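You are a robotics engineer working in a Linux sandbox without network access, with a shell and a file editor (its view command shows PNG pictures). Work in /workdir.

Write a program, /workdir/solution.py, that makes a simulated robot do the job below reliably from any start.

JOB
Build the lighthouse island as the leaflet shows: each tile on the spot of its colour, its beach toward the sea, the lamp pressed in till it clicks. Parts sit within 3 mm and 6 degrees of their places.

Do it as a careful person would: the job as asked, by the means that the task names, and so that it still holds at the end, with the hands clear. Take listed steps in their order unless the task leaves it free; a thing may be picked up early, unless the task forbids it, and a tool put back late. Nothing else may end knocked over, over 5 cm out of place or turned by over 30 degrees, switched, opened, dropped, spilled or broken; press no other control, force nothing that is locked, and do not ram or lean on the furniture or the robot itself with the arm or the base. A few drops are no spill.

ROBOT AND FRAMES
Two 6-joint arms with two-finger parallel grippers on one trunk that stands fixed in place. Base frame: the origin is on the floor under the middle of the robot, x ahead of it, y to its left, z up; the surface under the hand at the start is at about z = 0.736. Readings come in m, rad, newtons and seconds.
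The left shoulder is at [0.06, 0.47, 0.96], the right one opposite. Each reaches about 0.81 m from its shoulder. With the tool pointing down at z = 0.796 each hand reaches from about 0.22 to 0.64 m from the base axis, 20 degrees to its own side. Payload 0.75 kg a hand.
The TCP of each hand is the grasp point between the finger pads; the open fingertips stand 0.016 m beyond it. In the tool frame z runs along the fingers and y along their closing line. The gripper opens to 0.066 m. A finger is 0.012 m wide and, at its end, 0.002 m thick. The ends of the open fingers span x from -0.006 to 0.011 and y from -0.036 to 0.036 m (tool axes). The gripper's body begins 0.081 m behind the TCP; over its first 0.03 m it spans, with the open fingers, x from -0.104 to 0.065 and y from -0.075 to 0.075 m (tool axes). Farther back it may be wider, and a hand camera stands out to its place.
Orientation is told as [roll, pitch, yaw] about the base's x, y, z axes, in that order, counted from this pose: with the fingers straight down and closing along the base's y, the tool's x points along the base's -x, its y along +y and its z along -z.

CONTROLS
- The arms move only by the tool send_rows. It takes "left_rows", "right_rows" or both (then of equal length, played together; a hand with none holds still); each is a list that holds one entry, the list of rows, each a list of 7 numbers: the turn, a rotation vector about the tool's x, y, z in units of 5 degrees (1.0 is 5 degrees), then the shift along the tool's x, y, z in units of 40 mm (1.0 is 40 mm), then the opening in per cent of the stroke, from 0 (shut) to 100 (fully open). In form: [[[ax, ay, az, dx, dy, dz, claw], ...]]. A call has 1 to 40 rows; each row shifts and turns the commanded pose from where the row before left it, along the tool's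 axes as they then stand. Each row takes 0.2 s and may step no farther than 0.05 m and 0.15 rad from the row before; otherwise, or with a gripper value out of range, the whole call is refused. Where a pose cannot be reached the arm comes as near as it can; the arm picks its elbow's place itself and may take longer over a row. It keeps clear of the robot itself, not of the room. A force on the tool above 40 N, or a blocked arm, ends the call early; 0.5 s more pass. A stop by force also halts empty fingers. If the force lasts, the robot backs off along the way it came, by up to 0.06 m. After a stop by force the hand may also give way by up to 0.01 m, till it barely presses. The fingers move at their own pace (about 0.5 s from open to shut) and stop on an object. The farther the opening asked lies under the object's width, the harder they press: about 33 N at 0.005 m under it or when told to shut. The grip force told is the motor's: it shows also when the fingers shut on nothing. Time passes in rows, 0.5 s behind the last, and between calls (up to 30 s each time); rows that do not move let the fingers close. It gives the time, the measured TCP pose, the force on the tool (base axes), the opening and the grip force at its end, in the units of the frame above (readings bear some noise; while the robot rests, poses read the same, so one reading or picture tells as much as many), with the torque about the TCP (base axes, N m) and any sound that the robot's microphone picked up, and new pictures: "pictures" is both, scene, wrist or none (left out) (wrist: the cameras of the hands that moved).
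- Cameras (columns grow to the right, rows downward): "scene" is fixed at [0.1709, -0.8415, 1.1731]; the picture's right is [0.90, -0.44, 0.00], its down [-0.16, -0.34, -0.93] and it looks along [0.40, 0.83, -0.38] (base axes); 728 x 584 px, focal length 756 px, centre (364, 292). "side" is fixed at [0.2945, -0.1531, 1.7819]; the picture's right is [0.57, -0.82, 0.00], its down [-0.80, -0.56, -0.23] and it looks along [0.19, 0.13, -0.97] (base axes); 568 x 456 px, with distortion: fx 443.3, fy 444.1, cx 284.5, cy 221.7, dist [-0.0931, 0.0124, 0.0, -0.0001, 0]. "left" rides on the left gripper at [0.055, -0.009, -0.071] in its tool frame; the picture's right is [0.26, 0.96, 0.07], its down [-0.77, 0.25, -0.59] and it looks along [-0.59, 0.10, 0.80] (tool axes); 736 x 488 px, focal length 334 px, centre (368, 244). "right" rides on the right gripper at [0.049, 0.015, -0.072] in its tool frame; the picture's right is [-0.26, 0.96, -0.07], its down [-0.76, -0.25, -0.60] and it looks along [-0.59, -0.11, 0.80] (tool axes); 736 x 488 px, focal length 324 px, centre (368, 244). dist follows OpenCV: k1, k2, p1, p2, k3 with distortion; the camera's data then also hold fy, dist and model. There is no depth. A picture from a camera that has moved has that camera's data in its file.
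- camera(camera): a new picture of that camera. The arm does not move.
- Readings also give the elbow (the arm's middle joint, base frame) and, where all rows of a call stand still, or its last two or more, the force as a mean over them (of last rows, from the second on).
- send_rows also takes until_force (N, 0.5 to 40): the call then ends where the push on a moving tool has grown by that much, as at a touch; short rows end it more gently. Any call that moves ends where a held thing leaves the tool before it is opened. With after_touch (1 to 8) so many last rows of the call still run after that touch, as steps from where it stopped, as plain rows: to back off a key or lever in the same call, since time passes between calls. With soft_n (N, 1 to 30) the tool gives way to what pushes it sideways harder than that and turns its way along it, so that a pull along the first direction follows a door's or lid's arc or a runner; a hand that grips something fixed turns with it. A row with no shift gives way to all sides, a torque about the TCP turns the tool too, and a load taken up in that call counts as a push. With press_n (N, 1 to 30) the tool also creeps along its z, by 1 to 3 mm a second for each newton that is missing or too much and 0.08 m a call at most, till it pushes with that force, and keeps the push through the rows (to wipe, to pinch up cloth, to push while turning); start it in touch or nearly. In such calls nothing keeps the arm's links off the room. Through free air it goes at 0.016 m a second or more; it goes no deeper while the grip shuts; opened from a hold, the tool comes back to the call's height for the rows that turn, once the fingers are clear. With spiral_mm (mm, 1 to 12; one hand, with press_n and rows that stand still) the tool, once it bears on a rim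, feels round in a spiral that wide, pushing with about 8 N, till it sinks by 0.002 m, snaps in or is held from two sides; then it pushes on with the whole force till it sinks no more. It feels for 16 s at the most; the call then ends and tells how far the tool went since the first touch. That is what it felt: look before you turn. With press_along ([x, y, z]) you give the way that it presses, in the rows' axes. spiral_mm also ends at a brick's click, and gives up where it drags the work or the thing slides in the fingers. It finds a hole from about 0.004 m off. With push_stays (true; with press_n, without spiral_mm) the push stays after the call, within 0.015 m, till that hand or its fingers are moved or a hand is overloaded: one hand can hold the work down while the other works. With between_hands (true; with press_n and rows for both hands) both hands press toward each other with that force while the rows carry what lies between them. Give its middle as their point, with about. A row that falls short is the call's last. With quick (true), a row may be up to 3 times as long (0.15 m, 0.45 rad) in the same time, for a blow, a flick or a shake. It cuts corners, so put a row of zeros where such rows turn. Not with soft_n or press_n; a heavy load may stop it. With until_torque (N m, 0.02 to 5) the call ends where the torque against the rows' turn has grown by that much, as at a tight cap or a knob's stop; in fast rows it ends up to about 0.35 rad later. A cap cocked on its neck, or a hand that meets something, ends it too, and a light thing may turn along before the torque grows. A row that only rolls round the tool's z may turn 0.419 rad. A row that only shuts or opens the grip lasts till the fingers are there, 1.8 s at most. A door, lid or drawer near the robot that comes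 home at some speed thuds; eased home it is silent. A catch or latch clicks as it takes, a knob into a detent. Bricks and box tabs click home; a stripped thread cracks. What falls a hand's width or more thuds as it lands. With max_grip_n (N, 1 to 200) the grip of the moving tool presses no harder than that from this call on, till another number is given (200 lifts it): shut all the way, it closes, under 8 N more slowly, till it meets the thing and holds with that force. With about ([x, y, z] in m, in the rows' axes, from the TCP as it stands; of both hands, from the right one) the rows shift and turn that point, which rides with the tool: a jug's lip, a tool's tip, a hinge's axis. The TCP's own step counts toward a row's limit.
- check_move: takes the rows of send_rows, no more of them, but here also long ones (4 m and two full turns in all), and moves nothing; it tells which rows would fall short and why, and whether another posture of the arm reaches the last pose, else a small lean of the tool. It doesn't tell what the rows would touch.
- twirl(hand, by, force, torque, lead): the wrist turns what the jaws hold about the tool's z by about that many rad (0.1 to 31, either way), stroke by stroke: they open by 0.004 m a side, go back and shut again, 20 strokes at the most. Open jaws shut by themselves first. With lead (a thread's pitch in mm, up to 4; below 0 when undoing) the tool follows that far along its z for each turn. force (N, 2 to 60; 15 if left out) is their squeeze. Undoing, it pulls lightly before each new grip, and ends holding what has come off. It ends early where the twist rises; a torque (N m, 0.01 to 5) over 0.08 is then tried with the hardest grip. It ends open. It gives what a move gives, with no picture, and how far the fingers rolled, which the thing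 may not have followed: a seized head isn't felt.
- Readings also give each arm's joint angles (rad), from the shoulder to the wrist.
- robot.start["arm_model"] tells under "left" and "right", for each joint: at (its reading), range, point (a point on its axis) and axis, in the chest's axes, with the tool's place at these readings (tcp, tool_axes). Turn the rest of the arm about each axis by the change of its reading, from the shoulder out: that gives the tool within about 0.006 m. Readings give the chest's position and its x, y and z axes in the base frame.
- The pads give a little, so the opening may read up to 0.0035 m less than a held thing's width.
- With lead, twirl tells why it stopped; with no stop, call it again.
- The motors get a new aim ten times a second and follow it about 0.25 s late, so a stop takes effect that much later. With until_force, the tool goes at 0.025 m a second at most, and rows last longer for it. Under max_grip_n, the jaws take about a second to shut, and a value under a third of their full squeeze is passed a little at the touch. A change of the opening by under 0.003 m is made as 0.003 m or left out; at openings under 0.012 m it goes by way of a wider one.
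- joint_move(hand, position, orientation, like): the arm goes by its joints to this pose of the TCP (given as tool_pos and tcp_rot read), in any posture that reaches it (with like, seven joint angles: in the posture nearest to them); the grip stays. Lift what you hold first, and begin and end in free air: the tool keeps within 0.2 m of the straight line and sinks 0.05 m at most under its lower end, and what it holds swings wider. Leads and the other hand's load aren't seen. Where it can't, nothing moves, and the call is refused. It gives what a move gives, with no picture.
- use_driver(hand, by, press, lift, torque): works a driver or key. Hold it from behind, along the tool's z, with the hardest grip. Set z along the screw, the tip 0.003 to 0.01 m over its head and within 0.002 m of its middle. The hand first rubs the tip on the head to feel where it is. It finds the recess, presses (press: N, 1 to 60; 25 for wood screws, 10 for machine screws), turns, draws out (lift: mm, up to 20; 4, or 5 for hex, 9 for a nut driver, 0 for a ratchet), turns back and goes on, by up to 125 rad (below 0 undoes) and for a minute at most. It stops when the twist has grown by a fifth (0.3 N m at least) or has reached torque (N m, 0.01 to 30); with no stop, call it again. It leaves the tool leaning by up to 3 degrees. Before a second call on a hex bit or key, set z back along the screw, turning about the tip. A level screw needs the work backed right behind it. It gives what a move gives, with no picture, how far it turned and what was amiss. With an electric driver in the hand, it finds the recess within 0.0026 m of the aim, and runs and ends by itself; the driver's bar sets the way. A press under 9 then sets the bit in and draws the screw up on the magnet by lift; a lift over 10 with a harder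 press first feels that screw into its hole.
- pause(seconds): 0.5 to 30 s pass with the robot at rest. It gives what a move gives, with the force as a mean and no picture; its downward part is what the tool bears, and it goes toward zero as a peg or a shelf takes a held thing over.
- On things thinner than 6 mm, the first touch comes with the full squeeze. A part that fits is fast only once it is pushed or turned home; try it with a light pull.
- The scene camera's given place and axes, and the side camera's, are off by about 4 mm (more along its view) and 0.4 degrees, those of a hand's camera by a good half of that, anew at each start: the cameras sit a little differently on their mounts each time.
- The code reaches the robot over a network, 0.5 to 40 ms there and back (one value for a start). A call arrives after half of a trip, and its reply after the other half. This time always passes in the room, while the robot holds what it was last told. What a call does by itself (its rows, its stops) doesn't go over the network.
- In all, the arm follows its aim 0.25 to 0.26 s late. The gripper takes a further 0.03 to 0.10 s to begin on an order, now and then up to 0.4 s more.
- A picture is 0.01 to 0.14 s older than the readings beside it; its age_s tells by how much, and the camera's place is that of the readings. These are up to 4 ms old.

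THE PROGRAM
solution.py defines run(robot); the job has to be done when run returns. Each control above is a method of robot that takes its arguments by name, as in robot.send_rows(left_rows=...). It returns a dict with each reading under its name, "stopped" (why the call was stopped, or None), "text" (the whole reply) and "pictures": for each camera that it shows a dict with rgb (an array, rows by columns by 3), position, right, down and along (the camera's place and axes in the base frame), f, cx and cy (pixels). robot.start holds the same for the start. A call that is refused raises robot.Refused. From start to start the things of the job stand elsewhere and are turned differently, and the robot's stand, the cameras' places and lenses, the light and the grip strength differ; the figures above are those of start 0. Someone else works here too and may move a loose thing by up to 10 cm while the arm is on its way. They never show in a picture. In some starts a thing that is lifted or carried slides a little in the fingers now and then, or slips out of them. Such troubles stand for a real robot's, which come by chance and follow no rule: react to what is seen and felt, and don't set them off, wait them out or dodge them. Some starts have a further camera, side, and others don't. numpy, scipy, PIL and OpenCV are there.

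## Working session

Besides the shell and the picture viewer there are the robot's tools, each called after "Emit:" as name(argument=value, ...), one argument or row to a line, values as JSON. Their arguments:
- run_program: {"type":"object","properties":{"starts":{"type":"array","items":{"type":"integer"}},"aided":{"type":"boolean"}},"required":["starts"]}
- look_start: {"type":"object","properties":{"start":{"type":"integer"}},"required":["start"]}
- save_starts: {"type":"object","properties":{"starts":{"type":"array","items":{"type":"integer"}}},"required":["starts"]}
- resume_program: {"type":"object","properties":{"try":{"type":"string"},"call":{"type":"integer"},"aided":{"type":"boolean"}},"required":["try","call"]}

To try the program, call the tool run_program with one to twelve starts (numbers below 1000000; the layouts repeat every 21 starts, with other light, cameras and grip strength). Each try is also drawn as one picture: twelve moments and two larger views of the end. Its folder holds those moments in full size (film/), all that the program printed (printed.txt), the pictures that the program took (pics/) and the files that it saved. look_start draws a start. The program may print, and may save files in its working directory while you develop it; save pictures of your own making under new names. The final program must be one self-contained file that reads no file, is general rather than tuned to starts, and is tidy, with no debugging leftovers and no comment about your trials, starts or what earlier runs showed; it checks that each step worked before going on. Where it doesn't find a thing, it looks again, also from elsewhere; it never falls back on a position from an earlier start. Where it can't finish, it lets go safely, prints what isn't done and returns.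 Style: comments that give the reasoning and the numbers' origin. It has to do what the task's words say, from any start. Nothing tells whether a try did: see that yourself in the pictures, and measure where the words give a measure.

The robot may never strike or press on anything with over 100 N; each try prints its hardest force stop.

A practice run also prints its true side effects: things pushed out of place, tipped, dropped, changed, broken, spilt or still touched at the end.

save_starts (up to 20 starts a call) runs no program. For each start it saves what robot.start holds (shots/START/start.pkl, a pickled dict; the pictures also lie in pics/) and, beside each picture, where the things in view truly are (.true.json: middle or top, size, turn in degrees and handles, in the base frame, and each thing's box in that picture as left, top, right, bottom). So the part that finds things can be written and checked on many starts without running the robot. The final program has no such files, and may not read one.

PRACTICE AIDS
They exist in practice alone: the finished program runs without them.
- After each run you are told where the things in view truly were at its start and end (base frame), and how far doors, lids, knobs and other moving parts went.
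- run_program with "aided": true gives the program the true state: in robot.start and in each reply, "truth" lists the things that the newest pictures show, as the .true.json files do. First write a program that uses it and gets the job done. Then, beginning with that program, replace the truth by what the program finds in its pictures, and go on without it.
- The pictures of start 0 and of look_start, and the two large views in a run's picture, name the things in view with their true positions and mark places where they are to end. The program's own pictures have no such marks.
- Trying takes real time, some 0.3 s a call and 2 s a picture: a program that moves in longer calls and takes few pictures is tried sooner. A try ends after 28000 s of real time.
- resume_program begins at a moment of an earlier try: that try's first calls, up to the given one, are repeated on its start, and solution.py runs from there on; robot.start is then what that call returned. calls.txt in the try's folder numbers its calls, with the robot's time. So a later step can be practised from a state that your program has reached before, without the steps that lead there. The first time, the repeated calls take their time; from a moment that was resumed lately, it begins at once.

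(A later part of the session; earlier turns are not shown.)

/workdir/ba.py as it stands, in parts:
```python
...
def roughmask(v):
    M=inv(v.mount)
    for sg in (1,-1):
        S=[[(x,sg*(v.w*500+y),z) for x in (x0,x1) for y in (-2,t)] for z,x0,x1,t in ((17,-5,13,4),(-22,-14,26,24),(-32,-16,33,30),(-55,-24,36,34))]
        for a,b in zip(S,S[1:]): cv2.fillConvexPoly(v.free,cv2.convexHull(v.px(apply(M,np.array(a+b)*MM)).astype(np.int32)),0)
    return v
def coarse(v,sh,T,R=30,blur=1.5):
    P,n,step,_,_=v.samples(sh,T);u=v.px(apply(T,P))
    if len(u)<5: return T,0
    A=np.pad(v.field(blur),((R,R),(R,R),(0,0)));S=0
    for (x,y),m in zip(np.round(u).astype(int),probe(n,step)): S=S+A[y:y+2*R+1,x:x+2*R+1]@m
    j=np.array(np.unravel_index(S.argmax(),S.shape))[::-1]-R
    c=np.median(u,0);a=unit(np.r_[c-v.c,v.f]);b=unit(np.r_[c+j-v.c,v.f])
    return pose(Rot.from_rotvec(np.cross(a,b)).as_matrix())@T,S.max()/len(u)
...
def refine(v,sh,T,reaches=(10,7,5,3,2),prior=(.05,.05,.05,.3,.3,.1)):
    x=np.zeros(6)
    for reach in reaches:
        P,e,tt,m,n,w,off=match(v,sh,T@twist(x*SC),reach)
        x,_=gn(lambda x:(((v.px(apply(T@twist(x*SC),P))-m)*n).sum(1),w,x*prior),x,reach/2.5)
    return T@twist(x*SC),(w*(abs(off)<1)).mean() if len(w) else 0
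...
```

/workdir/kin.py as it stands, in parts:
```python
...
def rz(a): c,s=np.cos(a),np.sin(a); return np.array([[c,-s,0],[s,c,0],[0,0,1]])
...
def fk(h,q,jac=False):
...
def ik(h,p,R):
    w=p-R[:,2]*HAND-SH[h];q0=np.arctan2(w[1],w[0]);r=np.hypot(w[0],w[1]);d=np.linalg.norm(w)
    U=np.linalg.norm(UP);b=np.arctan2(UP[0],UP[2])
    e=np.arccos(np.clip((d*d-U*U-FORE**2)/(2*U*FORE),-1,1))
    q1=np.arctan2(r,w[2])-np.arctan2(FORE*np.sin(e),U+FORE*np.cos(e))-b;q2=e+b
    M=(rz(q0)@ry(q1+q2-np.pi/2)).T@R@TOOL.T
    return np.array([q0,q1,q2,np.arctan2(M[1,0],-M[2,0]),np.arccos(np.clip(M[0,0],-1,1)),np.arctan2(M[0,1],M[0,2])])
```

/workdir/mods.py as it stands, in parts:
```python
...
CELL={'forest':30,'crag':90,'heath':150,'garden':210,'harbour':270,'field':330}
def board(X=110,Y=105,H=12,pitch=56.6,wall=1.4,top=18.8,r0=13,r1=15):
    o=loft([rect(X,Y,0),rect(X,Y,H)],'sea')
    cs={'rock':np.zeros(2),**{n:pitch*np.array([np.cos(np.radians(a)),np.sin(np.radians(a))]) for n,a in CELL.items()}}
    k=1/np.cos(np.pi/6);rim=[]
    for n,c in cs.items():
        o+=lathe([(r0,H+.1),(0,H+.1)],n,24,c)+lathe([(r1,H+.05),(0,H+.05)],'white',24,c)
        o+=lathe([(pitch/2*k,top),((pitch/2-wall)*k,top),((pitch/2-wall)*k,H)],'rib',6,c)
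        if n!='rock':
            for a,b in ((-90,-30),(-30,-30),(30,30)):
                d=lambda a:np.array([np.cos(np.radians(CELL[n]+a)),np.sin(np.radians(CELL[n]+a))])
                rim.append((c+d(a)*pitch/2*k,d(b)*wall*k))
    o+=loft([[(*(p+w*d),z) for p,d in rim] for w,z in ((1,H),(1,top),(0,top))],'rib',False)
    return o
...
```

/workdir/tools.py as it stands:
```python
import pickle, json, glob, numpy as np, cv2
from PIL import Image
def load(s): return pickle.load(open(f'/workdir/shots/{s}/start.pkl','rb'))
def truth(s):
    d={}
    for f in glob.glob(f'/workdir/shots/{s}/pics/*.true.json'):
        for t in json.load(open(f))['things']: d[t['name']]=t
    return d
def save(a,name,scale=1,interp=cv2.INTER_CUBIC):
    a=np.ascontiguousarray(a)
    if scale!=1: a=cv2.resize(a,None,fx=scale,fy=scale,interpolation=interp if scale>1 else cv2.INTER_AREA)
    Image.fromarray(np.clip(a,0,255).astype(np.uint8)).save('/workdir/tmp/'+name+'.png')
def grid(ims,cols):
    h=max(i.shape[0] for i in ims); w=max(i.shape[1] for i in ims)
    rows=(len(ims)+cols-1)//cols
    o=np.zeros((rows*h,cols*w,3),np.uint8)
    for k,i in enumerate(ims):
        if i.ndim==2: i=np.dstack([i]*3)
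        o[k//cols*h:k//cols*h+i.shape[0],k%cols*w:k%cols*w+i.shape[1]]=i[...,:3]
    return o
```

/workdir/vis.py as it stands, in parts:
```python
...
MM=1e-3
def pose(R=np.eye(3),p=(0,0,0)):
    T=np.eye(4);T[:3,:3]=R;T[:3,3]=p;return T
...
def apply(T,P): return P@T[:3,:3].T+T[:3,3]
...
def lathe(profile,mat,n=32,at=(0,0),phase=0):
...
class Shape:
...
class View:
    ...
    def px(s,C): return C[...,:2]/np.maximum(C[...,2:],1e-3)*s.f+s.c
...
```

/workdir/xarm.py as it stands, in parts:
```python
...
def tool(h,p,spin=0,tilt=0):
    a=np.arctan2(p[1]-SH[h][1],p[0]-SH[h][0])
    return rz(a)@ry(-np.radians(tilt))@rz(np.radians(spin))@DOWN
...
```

```bash
cd /workdir && export OMP_NUM_THREADS=1 && cat flex2.py fitfing.py && python -c "
from ba import *
L=pickle.load(open('runs/006_start0/log.pkl','rb'))
for i,l in enumerate(L):
    if l['r'].get('pictures'): print(i,l['tag'],l['h'],list(l['r']['pictures']),end='; ')
print()
for k,t in truth(0).items(): print(k,t)
"
```

```text
from ba import *
from scipy.optimize import least_squares
D=pickle.load(open('tmp/D.pkl','rb'));S=0.9395
M={}
for h in SH:
    ms=[inv(pose(*fk(h,d[1])[::-1]))@d[2] for d in D if d[0]==h];M[h]=pose(Rot.from_matrix([m[:3,:3] for m in ms]).mean().as_matrix(),np.mean([m[:3,3] for m in ms],0))
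    print(h,'mount scatter',np.std([m[:3,3] for m in ms],0)*1e3,np.std([Rot.from_matrix(m[:3,:3]@M[h][:3,:3].T).as_rotvec() for m in ms],0)*1e3)
def run(useflex,useback,fromcam):
  def res(x,show=False):
    out=[];B=pose(rz(np.radians(-26)+x[3]*1e-3)*S*(1+x[4]*1e-3),np.array([0.299,-0.003,0.736])+x[:3]*1e-3)
    for h,q,Tc,m,T,d in D:
        y=x[5:26] if h=='left' else x[26:]
        if fromcam: t=Tc@inv(M[h]);q=ik(h,t[:3,3],t[:3,:3])
        J=fk(h,q,True)[2];dq=y[:6].copy();dq[[1,2,4]]+=useflex*y[12:15]*(-J[2,[1,2,4]]-[.5,.3,0]);dq+=useback*y[15:21]*d
        p,R=fk(h,q+dq*1e-3);tool=pose(R,p)@twist(y[6:12]*1e-3)
        cam=B@inv(T);cam[:3,:3]/=(1+x[4]*1e-3);t2=cam@inv(M[h]);A=rz(-q[0])
        out.append(np.r_[A@(t2[:3,3]-tool[:3,3])*1e3,A@Rot.from_matrix(t2[:3,:3]@tool[:3,:3].T).as_rotvec()*1e3])
    out=np.array(out)
    if show: return out
    pr=np.r_[[50]*6,[2]*3,[4]*3,[100]*3,[10]*6]
    return np.r_[(out/[.3,.3,.3,1.5,1.5,1.5]).ravel(),x[5:26]/pr,x[26:]/pr,x[:5]/50]
  x=least_squares(res,np.zeros(47),loss='soft_l1').x;o=res(x,True)
  print(useflex,useback,fromcam,'rms',o.std(0),'max',abs(o).max(0),'\n board',x[:5],'\n L',x[5:26].round(1),'\n R',x[26:].round(1))
run(0,0,0);run(0,0,1);run(1,0,1);run(1,1,1)
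from ba import *
from scipy.optimize import least_squares
V=[];key=[]
for i in range(20):
    for h in SH: V.append(View(load(i),h));key.append((i,h))
L=pickle.load(open('runs/002_start0/log.pkl','rb'))
for i in (7,8,9): V.append(View(L[i]['r'],'left'));key.append((0,'left'))
L=pickle.load(open('runs/004_start0/log.pkl','rb'))
for i in (2,3,15): V.append(View(L[i]['r'],'right'));key.append((0,'right'))
ks=sorted(set(key));ki=[ks.index(k) for k in key]
par=dict(xa=9.,xb=-1.,zt=16.,t0=2.,xa1=17.,xb1=-9.,t1=22.,y0=0.);names=list(par);p=np.array(list(par.values()));p0=p.copy()
X=np.zeros((len(ks),3))
for reach in (20,14,10,6,3,2):
    Ms=[];shs=[]
    for v,k in zip(V,ki):
        sh=Shape(fingers(v.w*1e3+1e-2,**dict(zip(names,p))));T=inv(v.mount)@pose(p=X[k]*MM)
        P,n,step,e,tt=v.samples(sh,T,(),3);ok=(np.linalg.norm(step,axis=1)>.5)&(P[:,2]>-0.012);P,n,step,e,tt=[a[ok] for a in (P,n,step,e,tt)]
        u=v.px(apply(T,P));off,w=v.edges(u,n,step*[1,.3,.3],reach);Ms.append((sh.E[e],tt,u+off[:,None]*n,n,w,off,np.sign(P[:,1])))
    def res(x):
        p=x[:len(names)];X=x[len(names):].reshape(-1,3);V0=np.vstack([a for a,_ in fingers(0,**dict(zip(names,p)))])*MM;R=[]
        for v,k,(E,tt,m,n,w,off,sg) in zip(V,ki,Ms):
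            P=V0[E[:,0]]+(V0[E[:,1]]-V0[E[:,0]])*tt[:,None]+np.outer(np.where(E[:,0]<len(V0)/2,1,-1),[0,v.w/2,0])+X[k]*MM
            R.append(((v.px(apply(inv(v.mount),P))-m)*n).sum(1))
        return np.concatenate(R),np.concatenate([m[4] for m in Ms])*.3,np.r_[(p-p0)/5,X.ravel()/1.5]
    x,H=gn(res,np.r_[p,X.ravel()],reach/2);p=x[:len(names)];X=x[len(names):].reshape(-1,3)
    print(reach,dict(zip(names,p.round(2).tolist())),X.std(0),X[:2].ravel())
print(np.array([(m[4]*(abs(m[5])<1)).mean() for m in Ms]), np.sqrt(np.diag(inv(H)))[:21])
save(grid([draw(V[i],[(Shape(fingers(V[i].w*1e3+.01,**dict(zip(names,p)))),inv(V[i].mount)@pose(p=X[ki[i]]*MM))],1.3,(130,110,600,400)) for i in (2,5,8,41,42,44)],3),'a')
2 rock tile left ['left']; 3 rock tile left ['left']; 4 rock tile left ['left']; 5 rock tile left ['left']; 6 harbour tile left ['left']; 7 harbour tile left ['left']; 8 harbour tile left ['left']; 9 harbour tile left ['left']; 10 field tile left ['left']; 11 field tile left ['left']; 12 field tile left ['left']; 13 field tile left ['left']; 14 forest tile left ['left']; 15 forest tile left ['left']; 16 forest tile left ['left']; 17 forest tile left ['left']; 18 crag tile left ['left']; 19 crag tile left ['left']; 20 crag tile left ['left']; 21 crag tile left ['left']; 22 heath tile left ['left']; 23 heath tile left ['left']; 24 heath tile left ['left']; 25 heath tile left ['left']; 26 garden tile left ['left']; 27 garden tile left ['left']; 28 garden tile left ['left']; 29 garden tile left ['left']; 30 model cottage left ['left']; 31 model cottage left ['left']; 32 model cottage left ['left']; 33 model cottage left ['left']; 34 harbour beacon left ['left']; 35 harbour beacon left ['left']; 36 harbour beacon left ['left']; 37 harbour beacon left ['left']; 39 wide tower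 storey right ['right']; 40 wide tower storey right ['right']; 41 wide tower storey right ['right']; 42 wide tower storey right ['right']; 43 red tower storey right ['right']; 44 red tower storey right ['right']; 45 red tower storey right ['right']; 46 red tower storey right ['right']; 47 slim tower storey right ['right']; 48 slim tower storey right ['right']; 49 slim tower storey right ['right']; 50 slim tower storey right ['right']; 51 tower gallery right ['right']; 52 tower gallery right ['right']; 53 tower gallery right ['right']; 54 tower gallery right ['right']; 55 lantern glass right ['right']; 56 lantern glass right ['right']; 57 lantern glass right ['right']; 58 lantern glass right ['right']; 59 tower roof right ['right']; 60 tower roof right ['right']; 61 tower roof right ['right']; 62 tower roof right ['right']; 63 lamp right ['right']; 64 lamp right ['right']; 65 lamp right ['right']; 66 lamp right ['right']; 68 low right ['right']; 70 low right ['right']; 72 low right ['right']; 
sea board {'name': 'sea board', 'centre': [0.535, -0.037, 0.745], 'size': [0.207, 0.197, 0.018], 'yaw': -4.0, 'tilt': 0, 'foot_top_z': [0.736, 0.754], 'box': [146, 135, 309, 282]}
rock tile {'name': 'rock tile', 'centre': [0.485, 0.155, 0.752], 'size': [0.056, 0.049, 0.022], 'yaw': 120.0, 'tilt': 0, 'foot_top_z': [0.741, 0.763], 'box': [347, 196, 385, 233]}
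harbour tile {'name': 'harbour tile', 'centre': [0.596, 0.237, 0.753], 'size': [0.056, 0.049, 0.025], 'yaw': 148.0, 'tilt': 0, 'foot_top_z': [0.741, 0.766], 'box': [385, 263, 418, 291]}
field tile {'name': 'field tile', 'centre': [0.598, 0.128, 0.759], 'size': [0.056, 0.049, 0.037], 'yaw': -92.0, 'tilt': 0, 'foot_top_z': [0.741, 0.777], 'box': [319, 254, 354, 285]}
forest tile {'name': 'forest tile', 'centre': [0.413, 0.317, 0.765], 'size': [0.056, 0.049, 0.049], 'yaw': -103.0, 'tilt': 0, 'foot_top_z': [0.741, 0.79], 'box': [474, 170, 516, 211]}
crag tile {'name': 'crag tile', 'centre': [0.401, 0.247, 0.76], 'size': [0.056, 0.049, 0.038], 'yaw': 112.0, 'tilt': 0, 'foot_top_z': [0.741, 0.778], 'box': [426, 154, 471, 194]}
heath tile {'name': 'heath tile', 'centre': [0.527, 0.31, 0.759], 'size': [0.056, 0.049, 0.037], 'yaw': 37.0, 'tilt': 0, 'foot_top_z': [0.741, 0.777], 'box': [441, 238, 472, 270]}
garden tile {'name': 'garden tile', 'centre': [0.396, 0.159, 0.753], 'size': [0.056, 0.049, 0.024], 'yaw': -153.0, 'tilt': 0, 'foot_top_z': [0.741, 0.764], 'box': [361, 136, 405, 180]}
model cottage {'name': 'model cottage', 'centre': [0.509, 0.245, 0.756], 'size': [0.027, 0.02, 0.03], 'yaw': -59.0, 'tilt': 0, 'foot_top_z': [0.741, 0.771], 'box': [412, 228, 434, 251]}
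harbour beacon {'name': 'harbour beacon', 'centre': [0.582, 0.327, 0.76], 'size': [0.013, 0.013, 0.038], 'yaw': 15.0, 'tilt': 0, 'foot_top_z': [0.741, 0.778], 'box': [453, 275, 463, 293]}
wide tower storey {'name': 'wide tower storey', 'centre': [0.602, -0.423, 0.767], 'size': [0.043, 0.043, 0.051], 'yaw': -14.0, 'tilt': 0, 'foot_top_z': [0.741, 0.793]}
red tower storey {'name': 'red tower storey', 'centre': [0.573, -0.266, 0.766], 'size': [0.039, 0.039, 0.048], 'yaw': -87.0, 'tilt': 0, 'foot_top_z': [0.741, 0.79]}
slim tower storey {'name': 'slim tower storey', 'centre': [0.55, -0.361, 0.764], 'size': [0.034, 0.034, 0.045], 'yaw': 68.0, 'tilt': 0, 'foot_top_z': [0.741, 0.786]}
tower gallery {'name': 'tower gallery', 'centre': [0.506, -0.418, 0.752], 'size': [0.047, 0.047, 0.022], 'yaw': -99.0, 'tilt': 0, 'foot_top_z': [0.741, 0.763]}
lantern glass {'name': 'lantern glass', 'centre': [0.491, -0.342, 0.756], 'size': [0.029, 0.029, 0.03], 'yaw': 32.0, 'tilt': 0, 'foot_top_z': [0.741, 0.771]}
tower roof {'name': 'tower roof', 'centre': [0.476, -0.298, 0.758], 'size': [0.036, 0.036, 0.033], 'yaw': -43.0, 'tilt': 0, 'foot_top_z': [0.741, 0.774], 'box': [0, 137, 26, 167]}
```

View /workdir/start0/pics/000_scene.png

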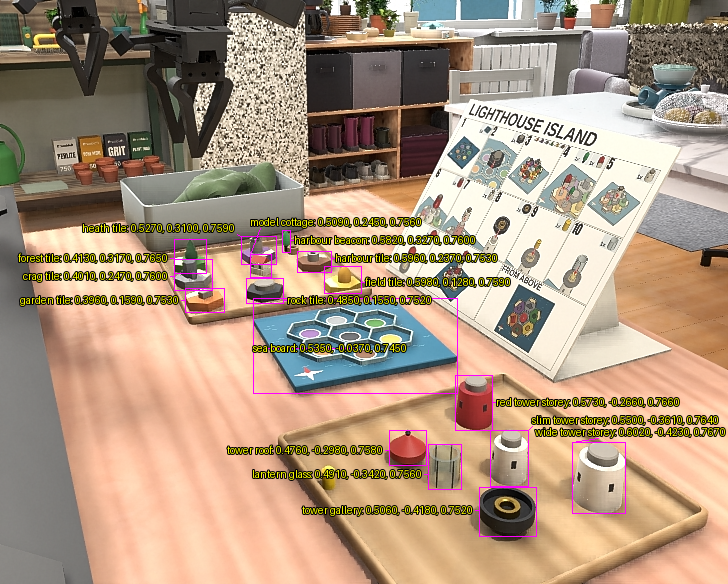

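```bash
cd /workdir && export OMP_NUM_THREADS=1 && cat > parts0.py <<'E'
from ba import *
L=pickle.load(open('runs/006_start0/log.pkl','rb'))
DQ={'left':np.array([-18,13,-9,82,29,47])*1e-3,'right':np.array([3,0,-4,25,-14,-29])*1e-3}
TR=truth(0);TR['lamp']=dict(centre=[0.39,-0.285,0.75],yaw=0,foot_top_z=[0.741,0.76]);S=0.9395
def truecam(v):
    p,R=fk(v.h,ik(v.h,v.tool[:3,3],v.tool[:3,:3])+DQ[v.h]);return pose(R,p)@v.mount
def views(name,tag=None):
    o=[]
    for l in L:
        if l['tag']==(tag or name) and l['r'].get('pictures'):
            v=roughmask(View(l['r'],l['h']));t=TR[name]
            o.append([v,inv(truecam(v))@pose(rz(np.radians(t['yaw']))*S,[*t['centre'][:2],0.741])])
    return o
def crop(v,T,half=0.04,size=300,z=0.02):
    c=apply(T,np.array([0,0,z]));u=v.px(c);hw=half*v.f/c[2];k=size/2/hw
    a=cv2.warpAffine((255*(v.rgb/255.)**0.8).astype(np.uint8),np.array([[k,0,size/2-k*u[0]],[0,k,size/2-k*u[1]]]),(size,size),flags=cv2.INTER_CUBIC)
    return a,lambda P:tuple(int(x) for x in (v.px(apply(T,np.array(P)*MM))-u)*k+size/2)
if __name__=='__main__':
    ims=[]
    for n in ['rock tile','harbour tile','field tile','forest tile','crag tile','heath tile','garden tile']:
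        for v,T in views(n)[1:]:
            a,f=crop(v,T,size=330);cv2.line(a,f((0,20,14)),f((0,30,14)),(0,255,0),1);ims.append(a)
    save(grid(ims,6),'a')
E
python parts0.py
```

```text
(no output)
```

View /workdir/tmp/a.png

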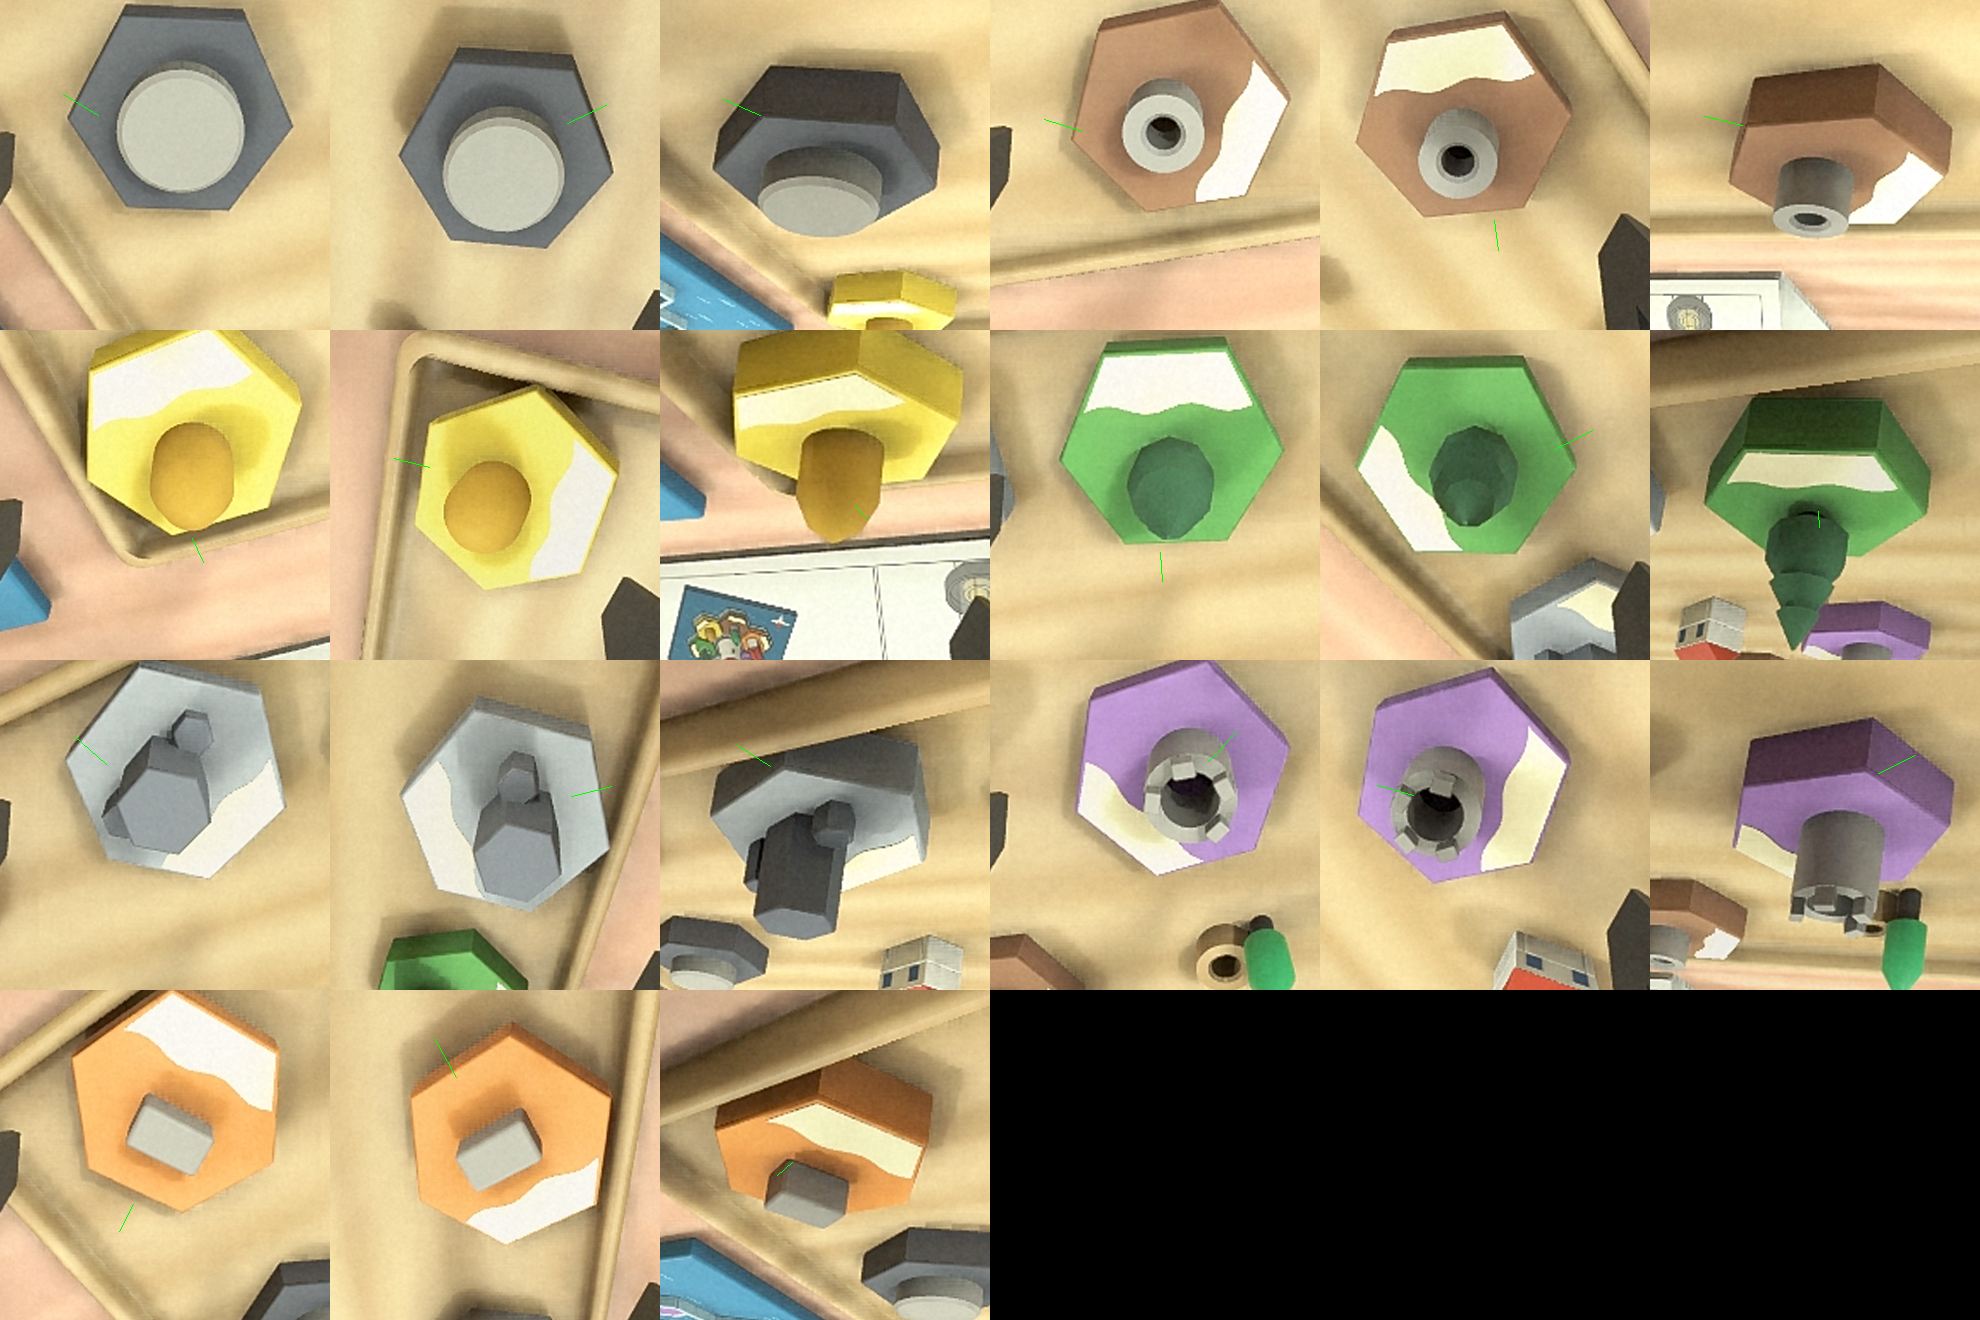

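```bash
cd /workdir && export OMP_NUM_THREADS=1 && python -c "
from parts0 import *
ims=[]
for n in ['model cottage','harbour beacon','wide tower storey','red tower storey','slim tower storey','tower gallery','lantern glass','tower roof','lamp']:
    for v,T in views(n)[2:]:
        a,f=crop(v,T,half=0.034 if 'storey' in n else 0.03,size=330,z=0.026 if 'storey' in n else 0.016);ims.append(a)
for n,k in (('tower gallery',0),('tower roof',1),('lantern glass',1),('lamp',2),('wide tower storey',0),('tower roof',2)):
    v,T=views(n,'low')[k];ims.append(crop(v,T,half=0.032,size=330)[0])
save(grid(ims,6),'a')
"
```

```text
(no output)
```

View /workdir/tmp/a.png

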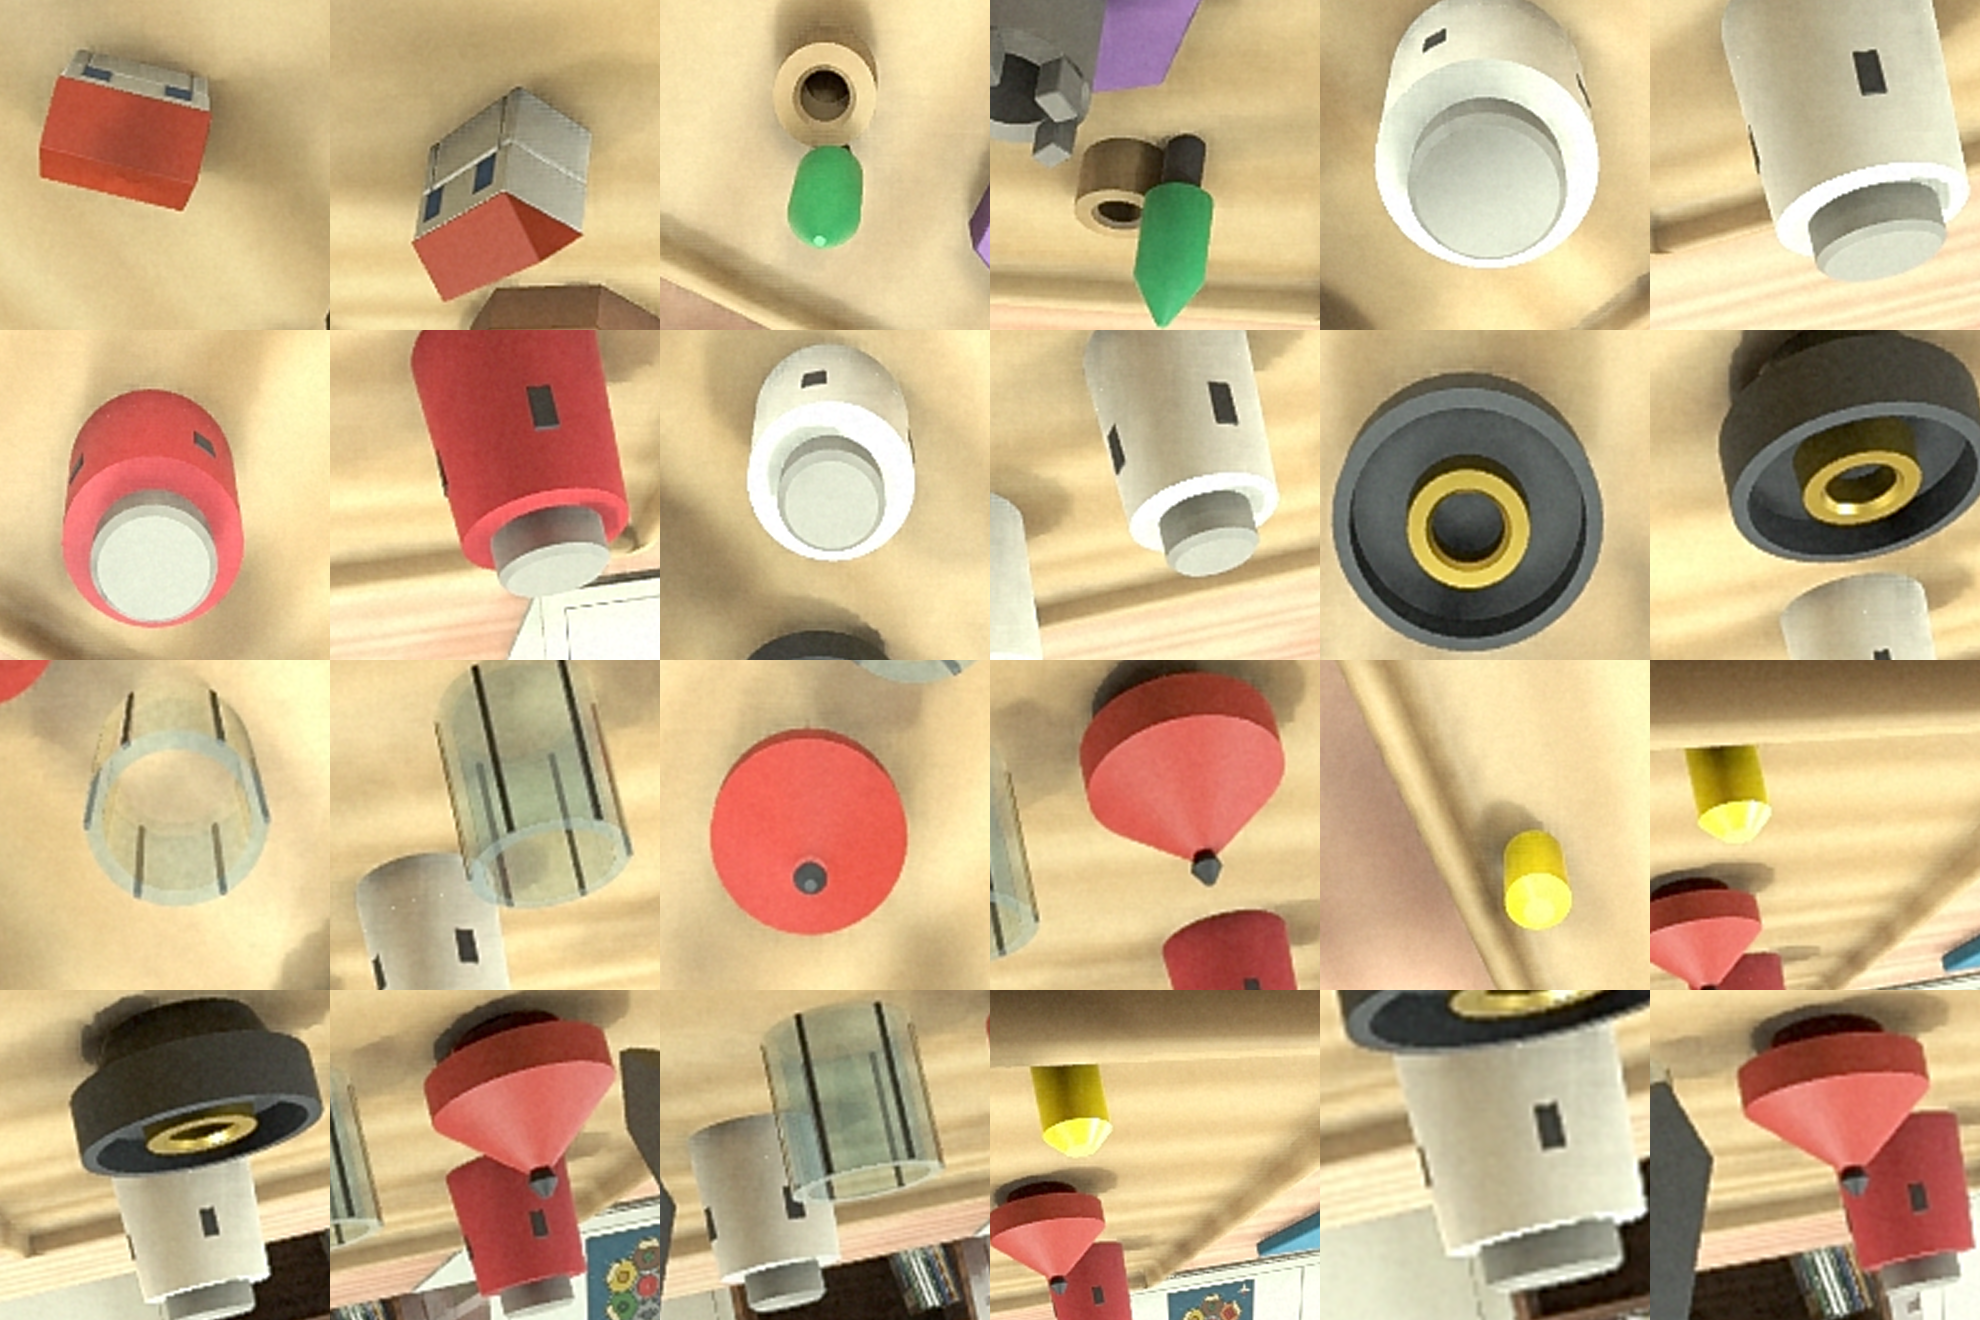

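```bash
cd /workdir && export OMP_NUM_THREADS=1 && sed -i 's/pitch=56.6,wall=1.4,top=18.8,r0=13,r1=15/pitch=56.35,wall=1.4,top=18.9,r0=13.1,r1=15.15/' mods.py && cat >> mods.py <<'E'
def slab(m,r=30.,h=14.,foot=0.):
    return lathe([(0,foot),(r,foot),(r,h),(0,h)],m,6)
E
cat > rect.py <<'E'
from parts0 import *
ims=[]
for n in ['rock','harbour','field','forest','crag','heath','garden']:
    sh=Shape(slab(n)+lathe([(9,14),(9,28),(0,28)],'stone'));acc=[]
    for v,T in views(n+' tile'):
        T,s=coarse(v,sh,T,35);T,s2=refine(v,sh,T,(6,4,3,2),(.05,.05,.05,2,2,.1));print(n,'%.2f %.2f'%(s,s2),(truecam(v)@T)[:3,3]*1e3-np.r_[TR[n+' tile']['centre'][:2],0.741]*1e3)
        g=np.mgrid[32:-32:-0.125,-32:32:0.125];P=np.dstack([g[1],g[0],np.full(g[0].shape,14.)])*MM
        a=cv2.remap(v.rgb,v.px(apply(T,P)).astype('f4'),None,cv2.INTER_CUBIC);acc.append(a)
    def gr(a):
        a=np.ascontiguousarray(a).astype(np.uint8)
        for x in range(-30,31,5):
            for y in range(-30,31,5): cv2.circle(a,((x+32)*8,(32-y)*8),2 if x%10==0 and y%10==0 else 1,(255,0,0) if x*y else (0,0,255),-1)
        return a
    if n in('crag',): ims+=[gr(a) for a in acc[:3]]
    elif n=='heath': ims+=[gr(a) for a in acc[1:3]]
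    elif n!='rock' and n!='field': ims.append(gr(np.median(acc[:3],0)))
save(grid(ims,4),'a')
E
python rect.py
```

```text
rock 0.45 0.50 [-0.84  7.7  -3.09]
rock 0.39 0.52 [-5.1   6.81 -3.34]
rock 0.27 0.40 [-2.    4.56 -4.98]
rock 0.23 0.46 [ 7.03 -4.67  6.08]
harbour 0.21 0.37 [-2.86  5.25 -5.33]
harbour 0.23 0.48 [-6.13  7.31 -4.27]
harbour 0.38 0.56 [-2.4   8.82 -4.49]
harbour 0.27 0.48 [7.98 1.86 6.6 ]
field 0.28 0.23 [-0.78  8.89 -0.96]
field 0.23 0.22 [-5.46  8.06 -2.21]
field 0.21 0.25 [-2.47  3.49 -1.35]
field 0.28 0.30 [-7.05  5.45 -4.21]
forest 0.28 0.52 [-3.11  3.74 -3.57]
forest 0.47 0.53 [-5.65  5.31 -3.23]
forest 0.42 0.55 [-2.31  7.2  -2.55]
forest 0.31 0.46 [ 6.92 -3.    7.12]
crag 0.40 0.34 [-1.63  7.03 -3.9 ]
crag 0.35 0.37 [-5.36  6.35 -3.08]
crag 0.28 0.35 [-3.06  4.07 -5.74]
crag 0.22 0.43 [ 7.14 -4.86  5.71]
heath 0.33 0.44 [-3.46  5.38 -5.18]
heath 0.42 0.50 [-6.55  7.1  -4.95]
heath 0.45 0.60 [-2.99  8.74 -4.3 ]
heath 0.27 0.38 [10.17  2.82  4.59]
garden 0.40 0.37 [-0.4   6.86  0.02]
garden 0.30 0.30 [-4.6   6.81 -2.35]
garden 0.32 0.26 [-2.68  3.69 -2.32]
garden 0.23 0.41 [ 5.19 -5.87  6.22]
```

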